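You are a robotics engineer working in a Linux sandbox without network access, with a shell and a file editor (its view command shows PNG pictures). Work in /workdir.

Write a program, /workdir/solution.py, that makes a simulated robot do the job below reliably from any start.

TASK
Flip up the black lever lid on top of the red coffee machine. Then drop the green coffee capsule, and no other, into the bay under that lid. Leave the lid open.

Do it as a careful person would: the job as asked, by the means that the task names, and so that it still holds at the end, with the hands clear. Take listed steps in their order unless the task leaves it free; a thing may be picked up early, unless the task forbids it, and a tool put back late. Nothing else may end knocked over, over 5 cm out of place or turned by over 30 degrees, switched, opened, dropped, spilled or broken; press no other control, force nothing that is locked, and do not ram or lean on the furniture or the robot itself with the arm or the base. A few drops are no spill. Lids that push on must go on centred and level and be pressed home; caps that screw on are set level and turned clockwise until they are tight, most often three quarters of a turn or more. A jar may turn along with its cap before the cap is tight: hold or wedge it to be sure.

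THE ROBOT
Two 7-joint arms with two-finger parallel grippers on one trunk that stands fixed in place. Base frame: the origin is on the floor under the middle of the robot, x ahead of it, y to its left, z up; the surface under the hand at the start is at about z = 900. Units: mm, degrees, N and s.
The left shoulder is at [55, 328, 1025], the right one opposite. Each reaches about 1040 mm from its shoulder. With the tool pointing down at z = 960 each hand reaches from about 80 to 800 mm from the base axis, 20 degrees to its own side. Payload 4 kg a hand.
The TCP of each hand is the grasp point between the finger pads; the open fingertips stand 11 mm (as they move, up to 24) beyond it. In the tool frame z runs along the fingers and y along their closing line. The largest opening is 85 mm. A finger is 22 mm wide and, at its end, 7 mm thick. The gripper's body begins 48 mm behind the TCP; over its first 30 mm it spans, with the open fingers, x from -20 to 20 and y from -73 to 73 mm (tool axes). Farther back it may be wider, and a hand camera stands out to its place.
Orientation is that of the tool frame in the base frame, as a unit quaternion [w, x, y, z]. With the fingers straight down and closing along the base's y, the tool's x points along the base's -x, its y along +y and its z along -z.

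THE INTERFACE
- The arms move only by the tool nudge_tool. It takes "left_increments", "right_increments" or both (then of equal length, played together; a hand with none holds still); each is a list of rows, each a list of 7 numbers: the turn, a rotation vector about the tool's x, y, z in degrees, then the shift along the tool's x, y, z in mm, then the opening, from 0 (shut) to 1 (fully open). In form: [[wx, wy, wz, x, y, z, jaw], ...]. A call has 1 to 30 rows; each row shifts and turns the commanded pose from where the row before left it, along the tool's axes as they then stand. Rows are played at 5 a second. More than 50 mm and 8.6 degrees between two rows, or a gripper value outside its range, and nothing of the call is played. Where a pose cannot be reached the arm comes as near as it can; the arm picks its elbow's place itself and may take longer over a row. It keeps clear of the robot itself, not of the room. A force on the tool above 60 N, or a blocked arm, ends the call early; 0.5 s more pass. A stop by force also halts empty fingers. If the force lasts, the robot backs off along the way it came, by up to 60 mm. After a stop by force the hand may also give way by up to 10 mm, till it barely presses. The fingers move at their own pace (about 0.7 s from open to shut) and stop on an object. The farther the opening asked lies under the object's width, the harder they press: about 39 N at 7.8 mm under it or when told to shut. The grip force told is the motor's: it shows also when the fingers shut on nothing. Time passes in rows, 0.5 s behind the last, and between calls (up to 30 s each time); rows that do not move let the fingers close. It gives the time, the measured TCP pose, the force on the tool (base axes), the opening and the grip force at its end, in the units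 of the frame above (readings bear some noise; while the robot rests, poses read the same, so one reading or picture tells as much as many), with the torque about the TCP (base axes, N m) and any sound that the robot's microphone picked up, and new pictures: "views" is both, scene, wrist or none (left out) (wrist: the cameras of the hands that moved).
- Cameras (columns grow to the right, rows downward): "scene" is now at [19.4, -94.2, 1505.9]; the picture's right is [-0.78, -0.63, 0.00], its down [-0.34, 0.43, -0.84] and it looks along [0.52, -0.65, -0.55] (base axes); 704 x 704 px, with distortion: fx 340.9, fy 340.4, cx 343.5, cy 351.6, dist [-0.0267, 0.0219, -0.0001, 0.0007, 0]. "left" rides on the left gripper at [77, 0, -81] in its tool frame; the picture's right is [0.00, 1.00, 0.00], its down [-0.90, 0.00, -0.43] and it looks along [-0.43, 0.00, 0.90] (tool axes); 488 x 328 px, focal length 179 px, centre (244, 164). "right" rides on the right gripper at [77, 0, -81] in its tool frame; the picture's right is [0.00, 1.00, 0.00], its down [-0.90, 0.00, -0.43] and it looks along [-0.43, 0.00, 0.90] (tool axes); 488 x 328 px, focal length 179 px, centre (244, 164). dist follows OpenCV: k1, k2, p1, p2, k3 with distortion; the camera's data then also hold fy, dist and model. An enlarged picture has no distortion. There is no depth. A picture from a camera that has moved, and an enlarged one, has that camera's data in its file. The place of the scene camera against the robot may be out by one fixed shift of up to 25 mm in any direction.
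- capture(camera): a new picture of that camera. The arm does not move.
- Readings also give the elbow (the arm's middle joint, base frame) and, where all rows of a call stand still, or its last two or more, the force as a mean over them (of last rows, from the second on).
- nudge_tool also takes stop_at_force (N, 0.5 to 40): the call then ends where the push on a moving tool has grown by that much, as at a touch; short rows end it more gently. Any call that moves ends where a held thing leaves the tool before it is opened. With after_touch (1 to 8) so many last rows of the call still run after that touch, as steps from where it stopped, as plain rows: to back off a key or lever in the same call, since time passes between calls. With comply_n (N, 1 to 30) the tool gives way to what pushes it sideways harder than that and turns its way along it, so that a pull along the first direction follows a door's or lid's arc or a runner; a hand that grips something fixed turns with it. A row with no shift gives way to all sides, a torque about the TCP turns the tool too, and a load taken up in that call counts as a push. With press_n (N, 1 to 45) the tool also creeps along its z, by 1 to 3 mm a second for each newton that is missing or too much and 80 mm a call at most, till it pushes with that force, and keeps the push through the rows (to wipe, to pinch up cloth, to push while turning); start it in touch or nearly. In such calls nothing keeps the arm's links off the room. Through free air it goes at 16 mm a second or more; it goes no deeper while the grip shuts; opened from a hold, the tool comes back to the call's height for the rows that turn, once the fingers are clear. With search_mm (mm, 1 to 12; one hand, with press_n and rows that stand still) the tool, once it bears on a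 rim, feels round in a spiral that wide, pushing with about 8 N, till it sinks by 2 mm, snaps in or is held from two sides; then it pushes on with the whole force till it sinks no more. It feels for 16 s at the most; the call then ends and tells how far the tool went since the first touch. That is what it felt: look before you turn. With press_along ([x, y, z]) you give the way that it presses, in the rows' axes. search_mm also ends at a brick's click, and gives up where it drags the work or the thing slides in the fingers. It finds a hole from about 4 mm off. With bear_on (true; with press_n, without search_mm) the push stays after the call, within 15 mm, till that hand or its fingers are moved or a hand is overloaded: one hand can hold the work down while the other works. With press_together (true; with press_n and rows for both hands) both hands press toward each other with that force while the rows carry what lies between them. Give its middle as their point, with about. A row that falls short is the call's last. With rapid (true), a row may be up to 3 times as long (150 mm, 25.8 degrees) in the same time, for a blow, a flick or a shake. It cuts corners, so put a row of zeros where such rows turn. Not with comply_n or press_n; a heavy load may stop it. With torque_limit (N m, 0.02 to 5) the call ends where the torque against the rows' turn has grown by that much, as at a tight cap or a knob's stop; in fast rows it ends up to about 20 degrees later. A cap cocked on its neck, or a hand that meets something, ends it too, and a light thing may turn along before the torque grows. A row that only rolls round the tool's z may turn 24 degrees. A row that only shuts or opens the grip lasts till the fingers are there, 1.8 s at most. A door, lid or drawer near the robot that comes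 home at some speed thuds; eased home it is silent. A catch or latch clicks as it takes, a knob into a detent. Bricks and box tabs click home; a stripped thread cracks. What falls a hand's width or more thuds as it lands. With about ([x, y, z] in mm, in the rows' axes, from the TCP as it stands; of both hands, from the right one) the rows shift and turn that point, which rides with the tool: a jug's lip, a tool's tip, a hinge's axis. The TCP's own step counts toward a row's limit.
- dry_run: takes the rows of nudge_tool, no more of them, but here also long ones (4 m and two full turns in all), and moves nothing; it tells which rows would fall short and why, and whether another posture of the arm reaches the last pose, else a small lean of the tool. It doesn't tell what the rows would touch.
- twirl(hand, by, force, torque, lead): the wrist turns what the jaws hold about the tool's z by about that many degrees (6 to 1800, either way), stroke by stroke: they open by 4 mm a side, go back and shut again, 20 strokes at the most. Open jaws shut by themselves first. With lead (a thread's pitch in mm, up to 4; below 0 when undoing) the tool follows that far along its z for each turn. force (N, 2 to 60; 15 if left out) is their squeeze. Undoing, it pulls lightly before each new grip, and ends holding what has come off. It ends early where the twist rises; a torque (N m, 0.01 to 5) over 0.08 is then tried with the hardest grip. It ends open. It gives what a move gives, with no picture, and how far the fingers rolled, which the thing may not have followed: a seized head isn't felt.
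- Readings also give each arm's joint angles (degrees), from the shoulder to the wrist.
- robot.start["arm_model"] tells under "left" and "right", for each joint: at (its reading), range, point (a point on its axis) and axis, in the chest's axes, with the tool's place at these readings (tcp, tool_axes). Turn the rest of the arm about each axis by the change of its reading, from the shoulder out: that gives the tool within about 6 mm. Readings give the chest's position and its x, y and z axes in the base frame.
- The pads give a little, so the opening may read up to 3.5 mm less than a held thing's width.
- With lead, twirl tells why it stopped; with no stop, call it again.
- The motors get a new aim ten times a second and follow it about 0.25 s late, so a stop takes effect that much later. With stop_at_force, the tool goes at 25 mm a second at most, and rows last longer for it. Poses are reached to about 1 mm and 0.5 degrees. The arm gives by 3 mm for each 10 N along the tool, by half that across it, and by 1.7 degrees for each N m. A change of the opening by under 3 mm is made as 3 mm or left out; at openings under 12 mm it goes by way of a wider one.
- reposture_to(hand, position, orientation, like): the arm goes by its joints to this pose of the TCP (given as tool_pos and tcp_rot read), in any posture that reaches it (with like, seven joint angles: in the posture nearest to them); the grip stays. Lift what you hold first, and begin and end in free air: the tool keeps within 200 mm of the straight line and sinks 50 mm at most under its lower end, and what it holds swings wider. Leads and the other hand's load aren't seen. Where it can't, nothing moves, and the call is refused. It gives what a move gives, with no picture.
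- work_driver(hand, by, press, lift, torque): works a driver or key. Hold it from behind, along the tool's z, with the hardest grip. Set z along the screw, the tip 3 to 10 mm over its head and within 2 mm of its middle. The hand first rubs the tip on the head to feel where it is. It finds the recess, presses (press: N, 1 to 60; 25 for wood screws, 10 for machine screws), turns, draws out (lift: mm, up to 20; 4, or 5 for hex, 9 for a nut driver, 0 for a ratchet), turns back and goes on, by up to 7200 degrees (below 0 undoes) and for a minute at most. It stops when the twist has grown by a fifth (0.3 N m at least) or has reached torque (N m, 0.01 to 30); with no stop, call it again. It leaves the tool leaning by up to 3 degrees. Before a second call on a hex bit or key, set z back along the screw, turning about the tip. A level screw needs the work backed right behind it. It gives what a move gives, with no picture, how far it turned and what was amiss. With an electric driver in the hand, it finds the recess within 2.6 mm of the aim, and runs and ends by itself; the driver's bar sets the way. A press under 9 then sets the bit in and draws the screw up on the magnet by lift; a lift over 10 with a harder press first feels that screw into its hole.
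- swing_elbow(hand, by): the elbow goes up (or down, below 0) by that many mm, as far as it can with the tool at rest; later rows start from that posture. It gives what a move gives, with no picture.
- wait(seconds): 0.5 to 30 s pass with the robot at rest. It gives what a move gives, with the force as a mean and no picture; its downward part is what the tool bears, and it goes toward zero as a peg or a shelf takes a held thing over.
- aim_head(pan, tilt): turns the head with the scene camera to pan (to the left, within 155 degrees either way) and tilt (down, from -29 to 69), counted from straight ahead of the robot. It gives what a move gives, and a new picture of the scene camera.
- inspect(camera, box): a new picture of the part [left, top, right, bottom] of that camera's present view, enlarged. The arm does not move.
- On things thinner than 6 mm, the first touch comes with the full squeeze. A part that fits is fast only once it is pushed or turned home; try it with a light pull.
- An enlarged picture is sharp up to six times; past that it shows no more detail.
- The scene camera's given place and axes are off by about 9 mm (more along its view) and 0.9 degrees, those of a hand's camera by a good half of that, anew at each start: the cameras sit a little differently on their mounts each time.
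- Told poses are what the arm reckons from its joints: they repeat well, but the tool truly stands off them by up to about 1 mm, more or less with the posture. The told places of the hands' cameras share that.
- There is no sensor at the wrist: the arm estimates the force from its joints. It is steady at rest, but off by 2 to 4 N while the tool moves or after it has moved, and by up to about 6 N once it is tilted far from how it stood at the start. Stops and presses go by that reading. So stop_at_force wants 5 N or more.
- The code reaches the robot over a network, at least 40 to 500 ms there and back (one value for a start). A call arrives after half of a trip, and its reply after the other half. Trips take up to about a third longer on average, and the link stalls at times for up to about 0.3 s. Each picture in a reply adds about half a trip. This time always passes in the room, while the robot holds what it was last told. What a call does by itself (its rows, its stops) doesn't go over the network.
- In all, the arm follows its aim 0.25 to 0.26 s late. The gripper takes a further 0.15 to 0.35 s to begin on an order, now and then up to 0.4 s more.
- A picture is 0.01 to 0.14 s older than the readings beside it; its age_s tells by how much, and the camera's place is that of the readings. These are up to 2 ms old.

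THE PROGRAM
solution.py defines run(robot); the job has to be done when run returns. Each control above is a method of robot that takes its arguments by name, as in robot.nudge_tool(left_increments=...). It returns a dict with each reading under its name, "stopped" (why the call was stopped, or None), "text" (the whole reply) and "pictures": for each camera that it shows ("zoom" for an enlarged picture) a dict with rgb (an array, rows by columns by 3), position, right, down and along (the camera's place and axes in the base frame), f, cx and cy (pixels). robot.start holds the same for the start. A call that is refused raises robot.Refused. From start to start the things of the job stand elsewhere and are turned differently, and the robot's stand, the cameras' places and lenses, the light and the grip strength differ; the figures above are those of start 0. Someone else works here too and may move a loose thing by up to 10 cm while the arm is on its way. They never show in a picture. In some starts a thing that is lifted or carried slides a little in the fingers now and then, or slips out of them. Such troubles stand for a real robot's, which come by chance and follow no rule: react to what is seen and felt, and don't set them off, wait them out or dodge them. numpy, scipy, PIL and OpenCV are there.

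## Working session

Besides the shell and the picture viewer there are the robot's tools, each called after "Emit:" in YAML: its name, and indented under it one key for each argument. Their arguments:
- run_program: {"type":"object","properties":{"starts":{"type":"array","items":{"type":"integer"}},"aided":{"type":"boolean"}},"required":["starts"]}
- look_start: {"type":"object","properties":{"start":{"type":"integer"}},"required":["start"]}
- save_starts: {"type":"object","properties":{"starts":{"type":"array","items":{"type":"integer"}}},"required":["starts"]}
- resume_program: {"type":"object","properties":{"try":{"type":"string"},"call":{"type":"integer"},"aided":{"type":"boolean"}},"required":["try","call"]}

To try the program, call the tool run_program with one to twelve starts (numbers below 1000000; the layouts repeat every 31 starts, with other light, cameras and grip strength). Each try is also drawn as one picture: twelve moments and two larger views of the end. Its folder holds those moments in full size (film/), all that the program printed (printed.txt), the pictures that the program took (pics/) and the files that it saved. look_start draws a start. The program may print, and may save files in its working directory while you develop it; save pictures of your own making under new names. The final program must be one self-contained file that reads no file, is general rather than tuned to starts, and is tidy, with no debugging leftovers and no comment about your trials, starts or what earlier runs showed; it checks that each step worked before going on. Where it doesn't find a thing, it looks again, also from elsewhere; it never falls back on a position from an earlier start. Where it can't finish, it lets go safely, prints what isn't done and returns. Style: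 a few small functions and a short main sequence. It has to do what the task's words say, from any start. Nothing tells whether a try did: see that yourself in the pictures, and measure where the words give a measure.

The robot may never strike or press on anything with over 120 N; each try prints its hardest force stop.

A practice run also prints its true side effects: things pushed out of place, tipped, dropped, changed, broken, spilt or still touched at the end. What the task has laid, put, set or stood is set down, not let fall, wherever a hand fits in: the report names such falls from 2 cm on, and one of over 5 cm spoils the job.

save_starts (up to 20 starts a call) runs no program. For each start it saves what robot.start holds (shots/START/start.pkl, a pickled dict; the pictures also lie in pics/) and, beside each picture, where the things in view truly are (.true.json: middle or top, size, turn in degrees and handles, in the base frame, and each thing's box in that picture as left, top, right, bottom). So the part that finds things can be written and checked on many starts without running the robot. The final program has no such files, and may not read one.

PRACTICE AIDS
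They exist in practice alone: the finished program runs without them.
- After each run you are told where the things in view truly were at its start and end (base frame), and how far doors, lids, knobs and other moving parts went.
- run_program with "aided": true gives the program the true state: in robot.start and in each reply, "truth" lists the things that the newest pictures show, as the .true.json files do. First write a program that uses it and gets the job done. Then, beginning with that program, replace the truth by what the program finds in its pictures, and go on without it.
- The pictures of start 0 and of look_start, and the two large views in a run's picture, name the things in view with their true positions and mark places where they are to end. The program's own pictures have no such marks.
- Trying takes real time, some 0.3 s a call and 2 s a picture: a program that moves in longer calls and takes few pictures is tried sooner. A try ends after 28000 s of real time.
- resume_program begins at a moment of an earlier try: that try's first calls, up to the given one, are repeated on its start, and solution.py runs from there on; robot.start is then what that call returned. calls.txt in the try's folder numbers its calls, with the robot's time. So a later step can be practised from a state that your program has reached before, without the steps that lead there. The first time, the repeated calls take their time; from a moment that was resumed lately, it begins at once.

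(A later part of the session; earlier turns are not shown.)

```bash
cd /workdir && cmp solution.py final.py && echo same && ls runs | tail -20 && ls runs/030_start1037 && cat runs/030_start1037/printed.txt && cat runs/030_start1037/calls.txt | cut -c1-220
```

```text
same
025_start167
026_start156
026_start167
027_start158
027_start175
028_start175
029_start1025
029_start1028
029_start1030
029_start1031
029_start1032
029_start1033
030_start1034
030_start1036
030_start1037
030_start1038
030_start1039
030_start1041
030_start1044
030_start1045
calls.txt
film
film.png
pics
printed.txt
solution.py
Looking again: the capsule is not where it was seen.
Looking again: the capsule slipped out of the fingers.
Not done: the capsule is not in the bay, because the green capsule is nowhere within reach.
1 3.5 s nudge_tool
2 6.3 s reposture_to
3 9.3 s reposture_to
4 12.3 s reposture_to
5 12.6 s capture
6 15.7 s reposture_to
7 15.9 s capture
8 18.6 s nudge_tool
9 21.6 s reposture_to
10 24.4 s reposture_to
11 26.1 s reposture_to
12 26.3 s capture
13 29.0 s nudge_tool
14 31.6 s nudge_tool
15 38.8 s nudge_tool
16 40.8 s nudge_tool
17 43.1 s nudge_tool
18 46.0 s reposture_to
19 48.5 s reposture_to
20 48.7 s capture
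21 49.3 s capture
22 50.5 s nudge_tool
23 53.3 s reposture_to
24 55.5 s reposture_to
25 55.8 s capture
26 58.7 s nudge_tool
27 61.9 s reposture_to
28 64.7 s reposture_to
29 64.9 s capture
30 68.7 s nudge_tool
31 69.0 s capture
32 70.9 s nudge_tool
33 73.8 s nudge_tool
34 76.1 s nudge_tool
35 76.4 s capture
36 76.8 s capture
37 79.3 s nudge_tool
38 81.5 s reposture_to
39 81.8 s capture
40 85.5 s nudge_tool
41 85.7 s capture
42 89.1 s nudge_tool
43 89.3 s capture
44 91.6 s nudge_tool
45 91.9 s capture
46 94.2 s nudge_tool
47 97.1 s reposture_to
48 98.7 s reposture_to
49 101.0 s nudge_tool
50 103.4 s nudge_tool
51 105.7 s nudge_tool
52 108.8 s reposture_to
53 109.0 s capture
54 109.6 s capture
55 110.0 s capture
56 111.1 s nudge_tool
57 113.9 s reposture_to
58 116.1 s reposture_to
59 116.4 s capture
60 118.1 s aim_head
61 121.0 s reposture_to
62 121.3 s capture
63 123.2 s aim_head
64 125.3 s reposture_to
65 127.6 s reposture_to
66 127.8 s capture
67 130.2 s aim_head
68 134.1 s reposture_to
69 136.6 s reposture_to
70 136.9 s capture
71 139.7 s aim_head
72 143.0 s reposture_to
73 146.5 s reposture_to
74 149.1 s reposture_to
75 149.3 s capture
76 152.6 s aim_head
77 154.5 s nudge_tool
78 159.3 s nudge_tool
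```

```bash
cd /workdir && cat solution.py
```

```text
"""Flip up the coffee machine's lid and drop the green capsule into the bay under it.

Units are mm and degrees. The machine's own frame lies on the counter under the lid's
handle bar: x to the right as seen from the front, y into the machine, z up.
"""
import itertools
from typing import NamedTuple

import cv2
import numpy as np
from scipy.ndimage import map_coordinates
from scipy.optimize import least_squares, minimize
from scipy.spatial.transform import Rotation

UP = np.array([0.0, 0.0, 1.0])
COUNTER = 900.0
CARRY_HEIGHT, SAFE_HEIGHT = COUNTER + 130, COUNTER + 330  # TCP over low things, and over all things
TRIES = 4

# In the machine's frame
HINGE = np.array([0.0, 113.0, 241.0])
HEAD_TOP, TRAY_TOP = 238.0, 19.0
MOUTH, MOUTH_SIZE = np.array([0.0, 67.0, HEAD_TOP]), np.array([42.0, 44.0])  # the bay's opening
NEAR_PLACE = (10, -65, 320)  # where the TCP stands to look at the machine
FAR_PLACES = ((30, -210, 350), (130, -190, 350), (-60, -240, 370))
LID_OPEN, LID_STOP = 85.0, 95.0

# Openings of the fingers, and points in the tool frame
RELEASE_GAP, PRY_GAP, PICK_GAP, FULL_GAP = 46.0, 45.0, 58.0, 85.0
PINCH_GAPS = (30.0, 24.5)  # a light grip across the capsule, or from end to end
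LOW_CORNER = np.array([-11.0, 0.0, 23.5])  # the fingertips' lowest point
HELD_RIM = np.array([-18.0, 0.0, 26.5])  # the middle of a held capsule's underside
WRIST = np.array([0.0, 0.0, -310.0])
HAND_BALLS = np.array([[0, -35, 5, 15], [0, 35, 5, 15], [0, -40, -50, 28], [0, 40, -50, 28],  # centre, radius
                       [77, 0, -81, 25], [0, 0, -110, 50], [0, 0, -200, 55], [0, 0, -300, 60]])


class Trouble(Exception):
    """The job cannot go on."""


class Missed(Exception):
    """The capsule is not where it should be, so it has to be looked for again."""


# ---------------------------------------------------------------- shapes

def turn(axes, angles):
    return Rotation.from_euler(axes, angles, degrees=True).as_matrix()


def tool_axes(heading, tilt, roll=0.0):
    """Fingers raised by tilt from straight down toward the heading, camera on top."""
    return turn("ZYZ", [heading, 180 - tilt, 180 + roll])


def bearing(way):
    return np.degrees(np.arctan2(way[1], way[0]))


def level(axes):
    """The level direction in which the fingers point."""
    return turn("z", bearing(axes[:, 2]))[:, 0]


def fingertip(gap):
    """How far the fingertips stand beyond the TCP at this opening."""
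    return np.sqrt(57 ** 2 - (gap / 2 - 6.5) ** 2) - 33.8


def block(xs, ys, zs, radius=0.0):
    """Points whose hull is a box with rounded edges."""
    low, high = np.array([xs, ys, zs], float).T
    ways = np.array(list(itertools.product(range(3), repeat=3))[1:] if radius else [UP])
    corner = abs(high - low) / 2 + radius * (ways / np.linalg.norm(ways, axis=1)[:, None] - 1)
    return np.vstack([(low + high) / 2 + corner * s for s in itertools.product((-1, 1), repeat=3)])


def disc(x, y, radius, zs):
    angles = np.linspace(0, 2 * np.pi, 24, endpoint=False)
    return np.array([[x + radius * np.cos(a), y + radius * np.sin(a), z] for a in angles for z in zs])


AROUND, BLACK, RED, BRIGHT, UNKNOWN = range(5)
COLOURS = np.array([[150, 140, 120], [40, 40, 40], [180, 25, 25], [220, 220, 220], [0, 0, 0]], float)
BODY = [  # convex parts, those behind first
    (UNKNOWN, disc(0, 262, 46, (0, 215))),                # water tank
    (RED, block((-61, 61), (78, 224), (0, 207), 17)),     # housing
    (BRIGHT, disc(41, 194, 8.7, (207, 211.5))),           # keys
    (BRIGHT, disc(41, 156, 8.7, (207, 211.5))),
    (BRIGHT, disc(-41, 156, 8.7, (207, 211.5))),
    (BLACK, block((-21, 21), (110, 203), (205, 236), 2)),  # spine
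    (BLACK, block((-43, 43), (77, 78), (10, 197))),       # front panel
    (BLACK, block((-49, 49), (-31, 78), (0, 19), 4)),     # drip tray
    (BLACK, block((-50, 50), (9, 123), (198, 237.3), 9)),  # head
    (BLACK, block((-50, 50), (9, 87), (150, 237.3), 9)),
    (BLACK, block((-21, 21), (8.5, 78), (151, 236))),
]
LID = [
    (BLACK, block((-19.3, 19.3), (10, 115), (238, 244.5), 2)),
    (BRIGHT, block((-29.7, 29.7), (-6, 16.6), (238, 247), 2.2)),  # handle bar
]
CAPSULE = np.vstack([disc(0, 0, 16, (0,)), disc(0, 0, 10, (26,))])


class Machine(NamedTuple):
    """Where the machine stands, the way its y axis points, and the lid's angle."""

    x: float
    y: float
    z: float
    heading: float
    lid: float

    def at(self, points):
        return np.asarray(points) @ turn("z", self.heading - 90).T + self[:3]

    def local(self, points):
        return (np.asarray(points) - self[:3]) @ turn("z", self.heading - 90)

    def parts(self):
        lid = [(kind, (points - HINGE) @ turn("x", self.lid) + HINGE) for kind, points in LID]
        axes = turn("z", self.heading - 90)
        return [(kind, points @ axes.T + self[:3]) for kind, points in BODY + lid]

    def room(self, path, axes):
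        """The least gap between the hand on this path and the machine, taken as a set of boxes."""
        parts = [self.local(points) for _, points in self.parts()]
        low, high = np.array([(part.min(0), part.max(0)) for part in parts]).swapaxes(0, 1)
        centres = self.local(path[:, None] + HAND_BALLS[:, :3] @ axes.T)[..., None, :]
        return (np.linalg.norm(centres - centres.clip(low, high), axis=-1).min(-1) - HAND_BALLS[:, 3]).min()


def hand_parts(gap):
    """The finger pads, and rough covers for the links, in the tool frame."""
    tip, inner, parts = fingertip(gap), gap / 2, []
    profile = [(-10, tip - 37), (10, tip - 37)] + [(10 * u, tip - 1.4 * u * u) for u in np.linspace(-1, 1, 7)]
    for s in (-1, 1):
        parts += [
            (UNKNOWN, block((-9, 9), (s * (inner + 6), s * (inner + 19)), (tip - 60, tip - 5))),
            (BLACK, np.array([[x, s * y, z] for y in (inner, inner + 7.5) for x, z in profile])),
            (UNKNOWN, block((-20, 20), (s * (inner - 8), s * (inner + 22)), (-70, tip - 36))),
            (UNKNOWN, block((-20, 20), (s * inner, s * (inner + 50)), (-70, tip - 48))),
        ]
    return parts


# ---------------------------------------------------------------- pictures

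class View:
    """A picture with its camera, and the parts of the hand that show in it."""

    def __init__(self, picture, hand=(), mount=(0.0,) * 6):
        self.picture, self.hand = picture, list(hand)
        self.rgb = cv2.GaussianBlur(picture["rgb"].astype(np.float32), (0, 0), 0.8)
        self.lens = np.array([[picture["f"], 0, picture["cx"] - 0.5],
                              [0, picture.get("fy", picture["f"]), picture["cy"] - 0.5], [0, 0, 1]])
        self.dist = np.array(picture.get("dist", [0] * 5), float)
        self.set_mount(mount)

    def set_mount(self, mount):
        """Correct the told camera pose by a shift and a turn in the camera's axes."""
        told = np.column_stack([self.picture[key] for key in ("right", "down", "along")])
        self.position = self.picture["position"] + told @ mount[:3]
        self.axes = told @ turn("xyz", mount[3:])

    def project(self, points):
        local = (np.atleast_2d(points) - self.position) @ self.axes
        flat = local[:, :2] / np.maximum(local[:, 2:], 1.0)
        r2 = np.minimum((flat ** 2).sum(1, keepdims=True), 3)
        return flat * (1 + self.dist[0] * r2 + self.dist[1] * r2 ** 2) * self.lens.diagonal()[:2] + self.lens[:2, 2]

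    def ray(self, pixel):
        """The line of sight through a pixel, per mm of depth."""
        flat = cv2.undistortPoints(np.array([[pixel]], float), self.lens, self.dist)[0, 0]
        return self.axes @ [*flat, 1]

    def on_level(self, pixel, height):
        ray = self.ray(pixel)
        return self.position + ray * (height - self.position[2]) / min(ray[2], -1e-3)

    def redness(self):
        return np.clip((self.rgb[..., 0] / (self.rgb.sum(2) + 10) - 0.46) / 0.12, 0, 1)

    def green_patches(self):
        return patches(self.rgb[..., 1] > 1.15 * self.rgb[..., ::2].max(2) + 3)

    def paint(self, parts):
        """Number the pixels by the part that covers them; give each part's hull too."""
        labels, hulls = np.zeros(self.rgb.shape[:2], np.uint8), []
        for number, (_, points) in enumerate(parts, 1):
            pixels = self.project(points).clip(-4000, 4000)
            hull = cv2.convexHull(pixels.astype(np.float32), returnPoints=False)[:, 0]
            cv2.fillConvexPoly(labels, np.round(pixels[hull] * 16).astype(np.int32), number, shift=4)
            hulls.append(hull)
        return labels, hulls


def sample(image, pixels, order=1):
    return map_coordinates(image, [pixels[..., 1], pixels[..., 0]], order=order, mode="nearest")


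def patches(mask):
    """The convex hull of each patch of the mask, the largest first."""
    joined = cv2.morphologyEx(mask.astype(np.uint8), cv2.MORPH_CLOSE, np.ones((5, 5)))
    contours = cv2.findContours(joined, cv2.RETR_EXTERNAL, cv2.CHAIN_APPROX_SIMPLE)[0]
    corners = list(itertools.product((-0.5, 0.5), repeat=2))
    hulls = [cv2.convexHull(np.float32(contour + corners).reshape(-1, 2)) for contour in contours]
    return sorted((hull for hull in hulls if cv2.contourArea(hull) > 20), key=cv2.contourArea, reverse=True)


def middle(hull):
    moments = cv2.moments(hull)
    return np.array([moments["m10"], moments["m01"]]) / moments["m00"]


# ---------------------------------------------------------------- seeing the machine

def match_colours(view, guesses):
    """The machine's rough pose, and how well its red and black areas agree (2 at most)."""
    red, dark = view.redness(), -np.log(view.rgb[..., 0] + 10)

    def agreement(machine):
        parts = machine.parts() + [(UNKNOWN, points) for _, points in view.hand]
        kinds = np.array([AROUND] + [kind for kind, _ in parts], np.uint8)[view.paint(parts)[0]]
        is_red, is_black = kinds == RED, kinds == BLACK
        if min(is_red.sum(), is_black.sum()) < 30:
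            return -2.0
        size = int(np.sqrt(is_red.sum() + is_black.sum()) / 3) | 1
        zone = (cv2.dilate((is_red | is_black).view(np.uint8), np.ones((size, size))) > 0) & (kinds < BRIGHT)
        return sum(np.cov(image[zone], wanted[zone])[0, 1] / (image[zone].std() + 0.02) / wanted[zone].std()
                   for image, wanted in ((red, is_red), (dark, is_black)))

    def improve(guess):
        def moved(d):
            return guess._replace(x=guess.x + d[0], y=guess.y + d[1], heading=guess.heading + d[2])
        options = {"initial_simplex": np.vstack([np.zeros(3), np.diag([25, 25, 12])]), "xatol": 1, "fatol": 0.005}
        best = minimize(lambda d: -agreement(moved(d)), np.zeros(3), method="Nelder-Mead", options=options)
        return -best.fun, moved(best.x)

    return max(map(improve, sorted(guesses, key=agreement)[-4:]), default=(-2.0, None))


def spot_machine(view):
    """Search a whole picture, trying the machine behind each red patch."""
    guesses = []
    for hull, height in itertools.product(patches(view.redness() > 0.5)[:6], (60, 130, 200)):
        red = view.on_level(middle(hull), COUNTER + height)
        if np.linalg.norm(red - view.position) < 1600:
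            for skew in range(-75, 76, 15):
                front = Machine(*red[:2], COUNTER, bearing(red - view.position) + skew, 0.0)
                guesses.append(Machine(*front.at([50 * np.sign(skew), -150, 0]), *front[3:]))
    score, machine = match_colours(view, guesses)
    return machine if score > 1.1 else None


class Outline:
    """Points along the colour edges that the parts should show in a view."""

    def __init__(self, view, parts):
        labels, hulls = view.paint(parts)
        kinds = np.array([AROUND] + [kind for kind, _ in parts])
        points = np.vstack([points for _, points in parts])
        firsts = np.cumsum([0] + [len(points) for _, points in parts])
        start = np.concatenate([hull + first for hull, first in zip(hulls, firsts)])
        end = np.concatenate([np.roll(hull, -1) + first for hull, first in zip(hulls, firsts)])
        sides = (view.project(points[end]) - view.project(points[start])).clip(-2000, 2000)
        lengths = np.linalg.norm(sides, axis=1) + 1e-9
        steps = np.arange(0, lengths.sum() - 1e-6, 2.5)
        side = np.searchsorted(np.cumsum(lengths), steps, "right")
        share = ((np.cumsum(lengths)[side] - steps) / lengths[side])[:, None]
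        number = np.searchsorted(firsts, start[side], "right")
        pixels = view.project(points[start[side]] * share + points[end[side]] * (1 - share))
        normals = sides[side, ::-1] * [1, -1] / lengths[side, None]
        inside, outside = sample(labels, pixels - 2 * normals, 0), sample(labels, pixels + 3 * normals, 0)
        shown = ((inside == number) & (outside < number) & (kinds[inside] != kinds[outside])
                 & (np.maximum(kinds[inside], kinds[outside]) != UNKNOWN)
                 & (pixels > 4).all(1) & (pixels < np.array(labels.shape[::-1]) - 5).all(1))
        step = (COLOURS[kinds[outside]] - COLOURS[kinds[inside]])[shown]
        self.view, self.step = view, step / np.linalg.norm(step, axis=1, keepdims=True)
        self.start, self.end, self.share = start[side][shown], end[side][shown], share[shown]
        self.part, self.pixels, self.normals = number[shown] - 1, pixels[shown], normals[shown]

    def edges(self, reach):
        """How far along its normal the picture's edge lies from each point, and its strength."""
        offsets = np.arange(-reach - 1, reach + 1.1, 0.5)
        across = self.pixels[:, None] + offsets[:, None] * self.normals[:, None]
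        profile = sum(sample(self.view.rgb[..., c], across) * self.step[:, c, None] for c in range(3))
        slope = profile[:, 2:] - profile[:, :-2]
        best = np.argmax(slope[:, 1:-1] * np.exp(-0.3 * (offsets[2:-2] / reach) ** 2), axis=1)
        before, peak, after = (slope[np.arange(len(best)), best + i] for i in range(3))
        shift = 0.25 * ((before - after) / np.minimum(before - 2 * peak + after, -1e-6)).clip(-3, 3)
        return offsets[best + 2] + shift, peak

    def support(self, parts, within):
        """The share of these parts' points that lie on an edge of the picture."""
        offset, strength = self.edges(within + 2)
        chosen = np.isin(self.part, parts)
        return np.sum(chosen & (abs(offset) < within) & (strength > 3)) / (chosen.sum() + 10)

    def shifts(self, parts):
        """How far each point goes along its normal if the parts stand like this."""
        points = np.vstack([points for _, points in parts])
        pixels = self.view.project(points[self.start] * self.share + points[self.end] * (1 - self.share))
        return ((pixels - self.pixels) * self.normals).sum(1)


def fit_edges(view, machine, mount, doubt, reaches):
    """Fit the machine's pose and the camera's mount to the edges of machine and fingers."""
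    state = np.array([*machine, *mount])
    expected = np.array([machine.x, machine.y, COUNTER, machine.heading, machine.lid, *mount])
    spread = np.array([50, 50, 1.5, 10, 5] + [doubt] * 3 + [doubt / 8] * 3)
< truncated lines 313-437 >
...points in hand_parts(self.opening)]
        return View(self.readings["pictures"][self.side], hand, self.mount)

    def forward(self, joints):
        """The TCP, the tool's axes and the elbow at these joint angles."""
        turns = Rotation.from_rotvec(self.model["axis"] * np.radians(joints - self.model["at"])[:, None])
        shift, axes, points = self.chest, np.eye(3), []
        for point, rotation in zip(self.model["point"], turns.as_matrix()):
            points.append(shift + axes @ point)
            axes = axes @ rotation
            shift = points[-1] - axes @ point
        return shift + axes @ self.model["tcp"], axes @ self.model["tool_axes"].T, points[3]

    def posture(self, position, axes):
        """The joint angles of a posture with a high elbow, free joints and a short way to it."""
        now, (low, high) = self.read("joint angles"), self.model["range"].T

        def faults(joints):
            tcp, tool, elbow = self.forward(joints)
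            return np.concatenate([
                tcp - position, 300 * Rotation.from_matrix(tool @ axes.T).as_rotvec(),
                [(self.shoulder[2] + 430 - elbow[2]) / 80],
                3 * ((2 * joints - low - high) / (high - low)) ** 5, (joints - now) / 90,
                joints[[2, 4]] / 70])

        seeds = [now] + [[base, 10, 0, 90, 0, wrist, 0] for base in range(-120, 121, 60) for wrist in (-40, 40)]
        fits = [least_squares(faults, np.clip(seed, low + 2, high - 2), bounds=(low + 1, high - 1), max_nfev=80)
                for seed in seeds]
        return min(fits, key=lambda fit: fit.cost).x

    def note(self, reply):
        """Take in a move's reply; True if the move ran to its end."""
        self.readings.update(reply)
        if self.holding and (not self.squeezing or "left the tool" in (reply["stopped"] or "")):
            self.holding = False
            raise Missed("the capsule slipped out of the fingers")
        return not reply["stopped"]

    def go(self, position, axes):
        """Go through free air in hops, each in a chosen posture; short and gentle ones with a load."""
        start, first, last = self.position, self.read("joint angles"), self.posture(position, axes)
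        swing, way = abs(last - first).max(), np.linalg.norm(position - start)
        hops = int(max(swing / 30, way / 100) if self.holding else swing / 45) + 1
        for share in np.arange(1, hops + 1) / hops:
            joints, place = first + share * (last - first), start + share * (position - start)
            tool = axes if share == 1 else self.forward(joints)[1]
            try:
                reply = self.robot.reposture_to(hand=self.side, position=place.tolist(), like=joints.tolist(),
                                                orientation=np.roll(Rotation.from_matrix(tool).as_quat(), 1).tolist())
            except self.robot.Refused:
                continue
            if not self.note(reply):
                raise Trouble(f"the arm was stopped ({reply['stopped']})")
        if np.linalg.norm(self.position - position) > 5 or np.trace(self.axes.T @ axes) < 2.99:
            self.slide([position], axes)
        if np.linalg.norm(self.position - position) > 10:
            raise Trouble("the hand does not get to its place")

    def slide(self, path, axes=None, step=20, **options):
        """Move the TCP along straight lines, turning it to these axes; True if nothing stopped it."""
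        position, tool, rows = self.position, self.axes, []
        for target in path:
            spin = Rotation.from_matrix(np.eye(3) if axes is None else tool.T @ axes).as_rotvec(degrees=True)
            count = int(max(np.linalg.norm(target - position) / step, np.linalg.norm(spin) / 3)) + 1
            for _ in range(count):
                rows.append([*spin / count, *(target - position) @ tool / count, self.gap / FULL_GAP])
                tool = tool @ Rotation.from_rotvec(spin / count, degrees=True).as_matrix()
            position = target
        return all(self.play_rows(rows[i:i + 30], **options) for i in range(0, len(rows), 30))

    def play_rows(self, rows, **options):
        return self.note(self.robot.nudge_tool(**{f"{self.side}_increments": np.array(rows).tolist()}, **options))

    def rise(self, height):
        if self.position[2] < height - 5:
            self.slide([np.array([*self.position[:2], height])], step=15 if self.holding else 25)

    def grip(self, gap):
        self.gap, self.holding = gap, False
        self.play_rows([[0] * 6 + [gap / FULL_GAP]] * 5)


# ---------------------------------------------------------------- looking for things

def head_view(robot, pan):
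    return View(robot.aim_head(pan=float(np.clip(pan, -150, 150)), tilt=35)["pictures"]["scene"])


def look_around(arm, toward, tilt):
    """Views of both cameras, with the hand raised over one part of the counter after another."""
    for heading in toward + np.array([0, -40, 40, -80, 80]):
        arm.rise(SAFE_HEIGHT)
        lookout = arm.shoulder + turn("z", heading) @ [330, 0, SAFE_HEIGHT + 10 - arm.shoulder[2]]
        arm.go(lookout, tool_axes(heading, tilt))
        yield arm.view()
        yield head_view(arm.robot, heading)


def find_machine(robot, arms):
    pan = robot.start["head pan, tilt"][0]
    arm = arms["left" if pan > 0 else "right"]
    for view in itertools.chain([View(robot.start["pictures"]["scene"])], look_around(arm, pan, 60)):
        machine = spot_machine(view)
        if machine:
            return machine
    raise Trouble("the coffee machine is nowhere to be seen")


def find_capsule(arm, machine):
    """The foot of the green capsule."""
    for view in itertools.chain([arm.view()], look_around(arm, bearing(machine.at(MOUTH) - arm.shoulder), 40)):
        feet = [foot for foot in capsules(view, machine) if np.linalg.norm(foot - arm.shoulder) < 980]
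        if feet:
            return min(feet, key=lambda foot: np.linalg.norm(foot - machine[:3]))
    raise Trouble("the green capsule is nowhere within reach")


def slant(arm, machine):
    """The angle from the machine's axis to the way from the shoulder to its bay."""
    return np.clip(bearing(MOUTH - machine.local(arm.shoulder)) - 90, -40, 40)


def stand_before(arm, machine, place):
    arm.go(machine.at(place), tool_axes(machine.heading + slant(arm, machine) / 2, 55))


def survey(arm, machine, sure=True):
    """Measure the machine from close by; while its place is not sure, from farther off first."""
    for far_place in FAR_PLACES * 2:
        if not sure:
            stand_before(arm, machine, far_place)
            seen = measure_machine(arm, machine)
            if not seen:
                machine = spot_machine(head_view(arm.robot, bearing(machine))) or machine
                continue
            machine = seen
        stand_before(arm, machine, NEAR_PLACE)
        seen, sure = measure_machine(arm, machine), False
        if seen:
            return seen
    raise Trouble("the coffee machine cannot be made out")


# ---------------------------------------------------------------- the job

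def lever_lid(arm, machine, twist):
    """Put one finger under the handle bar and the other over the head, twist the hand to
    release the catch without tipping the light machine, and lead the lid up along its arc."""
    entry, twisted = (tool_axes(machine.heading + 35, 80, roll) for roll in (-39, twist - 39))
    corner = np.array([11, -PRY_GAP / 2, fingertip(PRY_GAP)])

    def under_bar(angle, axes):
        radius = np.interp(angle, (10, 30, 95), (111.5, 106, 100))
        return machine.at(HINGE + np.array([-1, -radius, 0]) @ turn("x", angle)) - axes @ corner

    start, ahead = under_bar(machine.lid - 4.5, entry), level(entry)
    arm.grip(PRY_GAP)
    arm.go(start - 100 * ahead + 50 * UP, entry)
    arm.go(start - 45 * ahead, entry)
    if stands_there(arm.view(), machine):
        arm.slide([start], entry, step=10, stop_at_force=8)
        if np.linalg.norm(arm.position - start) < 6:
            start = arm.position
            arm.slide([start], twisted)
            arc = [under_bar(angle, twisted) for angle in np.linspace(min(machine.lid + 10, 93), 93, 8)]
            if not arm.slide(arc, twisted, step=12, stop_at_force=9) and arm.position[2] < start[2] + 20:
                arm.slide([start], entry)
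    away = arm.position - 110 * ahead
    if not any(arm.slide([away]) for _ in range(2)):
        raise Trouble("the hand is caught at the lid")
    arm.grip(FULL_GAP)


def open_lid(arm, machine):
    """Work the lid until it is seen to stand open; gives the machine as last seen."""
    for attempt in range(TRIES):
        if machine.lid >= LID_OPEN:
            break
        lever_lid(arm, machine, twist=27 + 4 * attempt)
        machine = survey(arm, machine)
    if machine.lid < LID_OPEN:
        raise Trouble("the lid does not come up")
    return machine


def approach(foot, axes, back):
    """The TCP's stations on its way to a capsule: high above it, close by, and round it."""
    grasp = foot - axes @ HELD_RIM
    close = grasp + (20 if back > 50 else 55) * UP - back * level(axes)
    return np.array([[*close[:2], SAFE_HEIGHT] - 20 * level(axes), close, grasp])


def choose_grasp(arm, machine, foot, preferred_skew):
    """Tool axes and run-up for a grasp that is in easy reach and keeps the hand off the machine."""
    def cost(option):
        skew, tilt, back = option
        axes = tool_axes(machine.heading + skew, tilt)
        high, close, grasp = stations = approach(foot, axes, back)
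        reach = np.linalg.norm(stations + axes @ WRIST - arm.shoulder, axis=1)
        room = machine.room(np.vstack([np.linspace(high, close, 8), grasp]), axes)
        return (abs(skew - preferred_skew) + 3 * tilt + back + 15 * max(0, 12 - room)
                + 5 * max(0, 310 - reach.min(), reach.max() - 700))

    skew, tilt, back = min(itertools.product(range(-90, 91, 10), (50, 62, 76), (30, 100)), key=cost)
    return tool_axes(machine.heading + skew, tilt), back


def pinch(arm):
    """Close the fingers lightly on the capsule."""
    for gap in PINCH_GAPS:
        arm.grip(gap)
        if arm.squeezing:
            break
    if not arm.squeezing or arm.opening > 37:
        raise Missed("the fingers did not close squarely on the capsule")
    held_capsule(arm)
    arm.holding = True


def withdraw(arm, machine, height):
    """Raise the hand, first drawing it back as far as it takes to pass the machine."""
    for back in range(0, 136, 15):
        low = arm.position + 15 * UP - back * level(arm.axes)
        high = np.array([*low[:2], max(height, low[2])])
        if machine.room(np.linspace(low, high, 8), arm.axes) > 5:
            break
    if back:
        arm.slide([low], step=15)
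    arm.rise(height)


def pick_capsule(arm, machine, foot, preferred_skew):
    """Come down on the capsule, looking again at each station; gives the way that the hand came."""
    axes, back = choose_grasp(arm, machine, foot, preferred_skew)
    arm.grip(PICK_GAP)
    arm.go(approach(foot, axes, back)[0], axes)
    foot = capsule_near(arm.view(), machine, foot, 40)
    arm.slide(approach(foot, axes, back)[:2], axes)
    foot = capsule_near(arm.view(), machine, foot, 10)
    stations = approach(foot, axes, back)
    if not arm.slide(stations[2:], axes, stop_at_force=10):
        raise Missed("something is in the hand's way")
    capsule_near(arm.view(), machine, foot, 7)
    pinch(arm)
    return stations, axes


def carry(arm, machine, position, axes):
    """Take the capsule to a place before the machine's top, keeping it low where the way is free."""
    x, y, _ = machine.local(arm.position)
    withdraw(arm, machine, CARRY_HEIGHT if y < -70 else SAFE_HEIGHT)
    if y < -70 and abs(x) > 120:
        arm.go(machine.at([70 * np.sign(x), -90, CARRY_HEIGHT - COUNTER]), tool_axes(bearing(axes[:, 2]), 42))
    arm.go(position, axes)


def drop_capsule(arm, machine):
    """Lower the held capsule into the bay's mouth and let go."""
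    def over_bay(rim, rise):
        position = machine.at(MOUTH) - axes @ rim
        return np.array([*position[:2], machine.z + HEAD_TOP + 3 + rise - (axes @ LOW_CORNER)[2]])

    for _ in range(TRIES):
        axes = tool_axes(machine.heading + slant(arm, machine), 62)
        carry(arm, machine, over_bay(HELD_RIM, 55) - 110 * level(axes), axes)
        if stands_there(arm.view(), machine):
            arm.slide([over_bay(held_capsule(arm), 28)], axes, step=15)
            target = over_bay(held_capsule(arm), 0)
            arm.slide([target + 20 * UP, target], axes, step=8, stop_at_force=8)
            if np.linalg.norm(arm.position - target) < 5:
                return arm.grip(RELEASE_GAP)
            arm.rise(SAFE_HEIGHT - 20)
        machine = survey(arm, machine)
    raise Trouble("the capsule does not go into the bay")


def deliver_capsule(arm, machine, stations, axes):
    """Drop the capsule in; failing that, set it down where it was taken."""
    try:
        drop_capsule(arm, machine)
    finally:
        if arm.holding:
            withdraw(arm, machine, SAFE_HEIGHT)
            arm.go(stations[0], axes)
            arm.slide(stations[1:], axes, stop_at_force=10)
            arm.grip(PICK_GAP)


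def load_capsule(arm, machine):
    """Fetch the capsule and drop it in, as often as it takes to see it in the bay."""
    for preferred_skew in (0, 0, 20, -20) * TRIES:
        taken = None
        try:
            taken = pick_capsule(arm, machine, find_capsule(arm, machine), preferred_skew)
            deliver_capsule(arm, machine, *taken)
        except Missed as why:
            print(f"Looking again: {why}.")
            arm.grip(PICK_GAP)
        withdraw(arm, machine, SAFE_HEIGHT - 10)
        arm.grip(FULL_GAP)
        if taken:
            machine = survey(arm, machine)
        if in_bay(arm.view(), machine):
            return machine
    raise Trouble("it is missed or lost every time")


def stand_clear(arm):
    """Let go, and draw the hand back and up."""
    arm.grip(max(arm.gap, PICK_GAP))
    arm.slide([arm.position + 15 * UP - 100 * level(arm.axes)], stop_at_force=15)
    arm.rise(SAFE_HEIGHT)


def run(robot):
    arms = {side: Arm(robot, side) for side in ("left", "right")}
    arm, left_to_do = None, "the lid is not open and the capsule is not in the bay"
    try:
        machine = find_machine(robot, arms)
        arm = min(arms.values(), key=lambda arm: np.linalg.norm(arm.shoulder - machine[:3]))
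        arm.rise(SAFE_HEIGHT)
        machine = open_lid(arm, survey(arm, machine, sure=False))
        left_to_do = "the capsule is not in the bay"
        machine = load_capsule(arm, machine)
        left_to_do = "the lid is not fully open"
        machine = open_lid(arm, machine)
        print("Done: the lid is open and the green capsule lies in the bay.")
    except (Trouble, Missed, robot.Refused) as why:
        print(f"Not done: {left_to_do}, because {why}.")
    if arm:
        stand_clear(arm)
```

```bash
cd /workdir && sed -n 305,440p solution.py
```

```text
        return ((pixels - self.pixels) * self.normals).sum(1)


def fit_edges(view, machine, mount, doubt, reaches):
    """Fit the machine's pose and the camera's mount to the edges of machine and fingers."""
    state = np.array([*machine, *mount])
    expected = np.array([machine.x, machine.y, COUNTER, machine.heading, machine.lid, *mount])
    spread = np.array([50, 50, 1.5, 10, 5] + [doubt] * 3 + [doubt / 8] * 3)

    def parts_at(values):
        view.set_mount(values[5:])
        return Machine(*values[:5]).parts() + view.hand

    for reach in reaches:
        outline = Outline(view, parts_at(state))
        offset, strength = outline.edges(reach)

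        def misfit(values, scale=reach / 2.5):
            misses = (outline.shifts(parts_at(values)) - offset)[strength > 3]
            return np.concatenate([scale * np.arctan(misses / scale), (values - expected) / spread])

        state = least_squares(misfit, state, x_scale=spread, ftol=1e-3).x
    quality = Outline(view, parts_at(state)).support(range(len(BODY)), 1.2)
    return quality, Machine(*state[:5]), state[5:]


def lid_angle(view, machine):
    def support(angle):
        outline = Outline(view, machine._replace(lid=angle).parts() + view.hand)
        return outline.support(len(BODY) + np.arange(len(LID)), 1.5)
    return max(np.arange(0, LID_STOP + 1, 2.5), key=support)


def measure_machine(arm, machine):
    """The machine as the hand's camera shows it near where it was, or None."""
    view = arm.view()
    nearby = [machine._replace(x=machine.x + dx, y=machine.y + dy, heading=machine.heading + skew)
              for dx, dy, skew in itertools.product(range(-100, 101, 40), range(-100, 101, 40), (-15, 0, 15))]
    for search in (False, True):
        view.set_mount(arm.mount)
        guess = match_colours(view, nearby)[1] if search else machine
        _, guess, mount = fit_edges(view, guess, arm.mount, arm.doubt, (12, 8, 5))
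        guess = guess._replace(lid=lid_angle(view, guess))
        quality, guess, mount = fit_edges(view, guess, mount, arm.doubt, (4, 3, 2))
        if quality > 0.6:
            arm.mount, arm.doubt = mount, 1.5
            return guess
    return None


def stands_there(view, machine):
    return Outline(view, machine.parts() + view.hand).support(range(len(BODY)), 2.5) > 0.55


# ---------------------------------------------------------------- seeing the capsule

def floor_under(view, pixel, machine):
    """The height of the surface on which a capsule seen at this pixel rests."""
    for height, front, back in ((HEAD_TOP, 9, 110), (TRAY_TOP, -31, 70)):
        x, y, _ = machine.local(view.on_level(pixel, machine.z + height + 12))
        if abs(x) < 50 and front < y < back:
            return machine.z + height
    return machine.z


def capsules(view, machine):
    """The feet of the green things that have a capsule's size and shape."""
    for hull in view.green_patches():
        floor = floor_under(view, middle(hull), machine)
        foot = view.on_level(middle(hull), floor + 10) - 10 * UP
        if np.linalg.norm(foot - view.position) > 1600:
            continue
        for _ in range(2):
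            shape = cv2.convexHull(view.project(CAPSULE + foot).astype(np.float32))
            foot = foot + view.on_level(middle(hull), floor) - view.on_level(middle(shape), floor)
        shared = cv2.intersectConvexConvex(hull, shape)[0]
        if shared > 0.5 * (cv2.contourArea(hull) + cv2.contourArea(shape) - shared):
            yield foot


def capsule_near(view, machine, place, within):
    for foot in capsules(view, machine):
        if np.linalg.norm(foot - place) < within:
            return foot
    raise Missed("the capsule is not where it was seen")


def held_capsule(arm):
    """The middle of the held capsule's underside in the tool frame."""
    view = arm.view()
    expected = arm.position + arm.axes @ HELD_RIM
    depth = (expected - view.position) @ view.axes[:, 2]
    for hull in view.green_patches():
        rim = view.position + depth * view.ray(middle(hull))
        if np.linalg.norm(rim - expected) < 25:
            return (rim - arm.position) @ arm.axes
    raise Missed("the capsule is not between the fingers")


def in_bay(view, machine):
    """Whether the capsule shows inside the bay's mouth, with no part of it standing out."""
    for hull in view.green_patches():
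        outline = machine.local([view.on_level(pixel, machine.z + HEAD_TOP) for pixel in hull[:, 0]])
        offsets = (outline - MOUTH)[:, :2]
        if (abs(offsets) < MOUTH_SIZE / 2 + 6).all() and np.ptp(offsets, axis=0).max() > 12:
            return True
    return False


# ---------------------------------------------------------------- the arm

class Arm:
    """One arm with its gripper and camera, and its newest readings."""

    def __init__(self, robot, side):
        self.robot, self.side, self.readings = robot, side, dict(robot.start)
        self.model = {key: np.array(value, float) for key, value in robot.start["arm_model"][side].items()}
        self.chest = np.array(robot.start["chest position"], float)
        self.shoulder = self.chest + self.model["point"][1]
        self.gap, self.holding = FULL_GAP, False
        self.mount, self.doubt = np.zeros(6), 5.0  # the hand camera's correction, and how unsure it is

    position = property(lambda self: self.read("tool_pos"))
    axes = property(lambda self: Rotation.from_quat(np.roll(self.read("tcp_rot"), -1)).as_matrix())
    opening = property(lambda self: float(self.read("opening")))
    squeezing = property(lambda self: self.read("grasp_force") > 5)

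    def read(self, name):
        return np.array(self.readings[f"{self.side}_{name}"], float)

    def view(self):
        self.readings.update(self.robot.capture(camera=self.side))
        hand = [(kind, points @ self.axes.T + self.position) for kind, points in hand_parts(self.opening)]
        return View(self.readings["pictures"][self.side], hand, self.mount)

    def forward(self, joints):
```

View /workdir/runs/030_start1037/film.png

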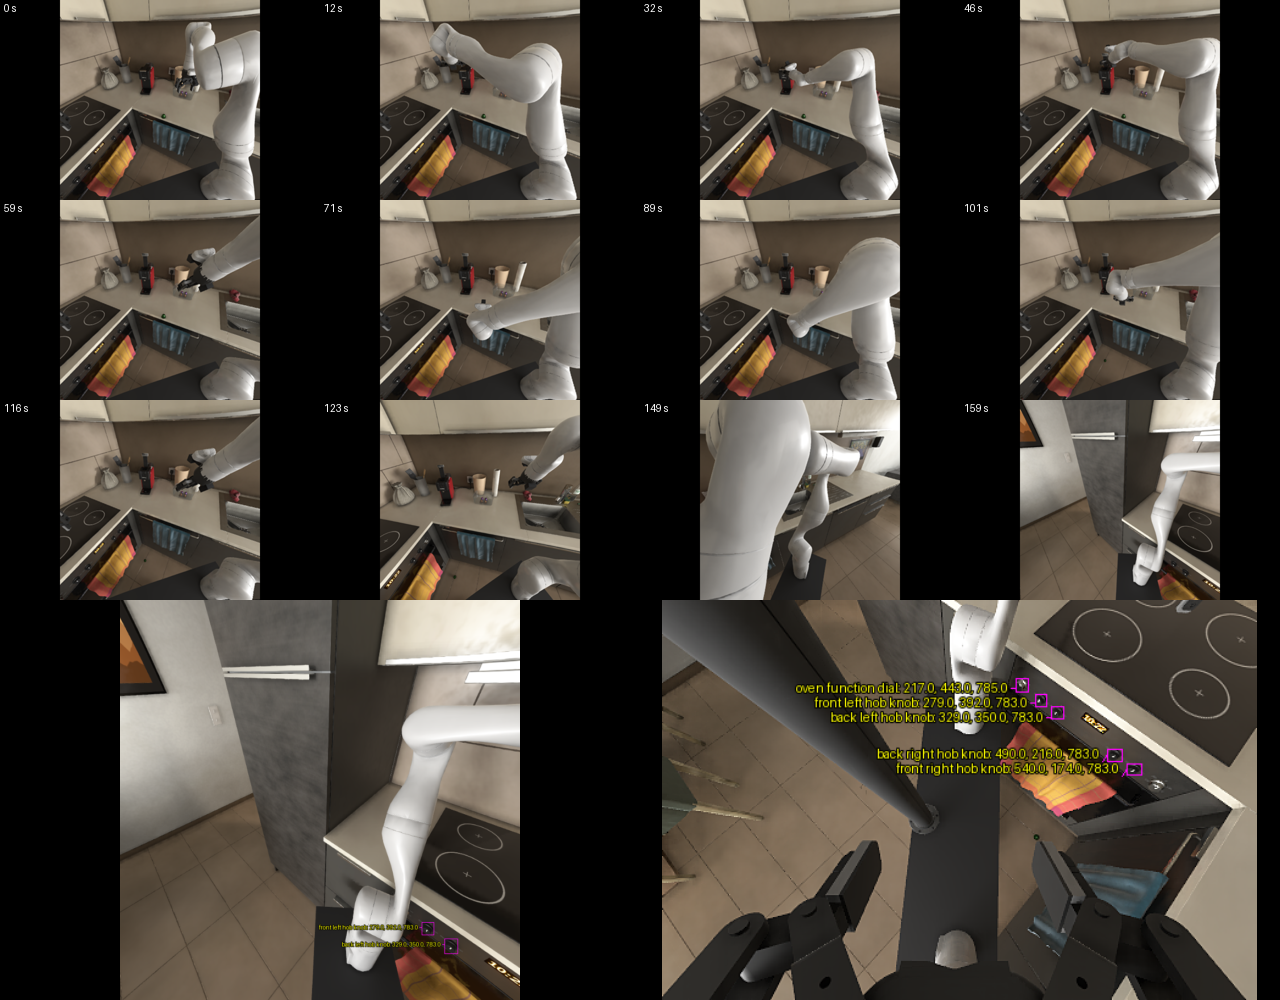

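```bash
cd /workdir && ls runs/030_start1037/pics runs/030_start1037/film; cat mont.py
```

```text
runs/030_start1037/film:
00_0s.png
01_12s.png
02_32s.png
03_46s.png
04_59s.png
05_71s.png
06_89s.png
07_101s.png
08_116s.png
09_123s.png
10_149s.png
11_159s.png

runs/030_start1037/pics:
000_left.json
000_left.png
000_right.json
000_right.png
000_scene.json
000_scene.png
007_right.json
007_right.png
009_right.json
009_right.png
016_right.json
016_right.png
027_right.json
027_right.png
028_right.json
028_right.png
033_right.json
033_right.png
039_right.json
039_right.png
041_right.json
041_right.png
047_right.json
047_right.png
048_right.json
048_right.png
052_right.json
052_right.png
054_right.json
054_right.png
057_right.json
057_right.png
059_right.json
059_right.png
070_right.json
070_right.png
071_right.json
071_right.png
072_right.json
072_right.png
077_right.json
077_right.png
078_scene.json
078_scene.png
080_right.json
080_right.png
081_scene.json
081_scene.png
084_right.json
084_right.png
085_scene.json
085_scene.png
088_right.json
088_right.png
089_scene.json
089_scene.png
094_right.json
094_right.png
095_scene.json
095_scene.png
import sys,glob
from PIL import Image
out,cols,w=sys.argv[1],int(sys.argv[2]),int(sys.argv[3]);f=sys.argv[4:]
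ims=[Image.open(x).convert('RGB') for x in f]
ims=[i.resize((w,int(i.size[1]*w/i.size[0])),Image.LANCZOS) for i in ims]
h=max(i.size[1] for i in ims)
im=Image.new('RGB',(cols*w,h*((len(f)+cols-1)//cols)))
for i,x in enumerate(ims): im.paste(x,(i%cols*w,i//cols*h))
im.save(out)
```

```bash
cd /workdir && P=runs/030_start1037/pics && python mont.py m1037.png 3 488 $P/033_right.png $P/041_right.png $P/052_right.png $P/054_right.png $P/057_right.png $P/059_right.png
```

```text
(no output)
```

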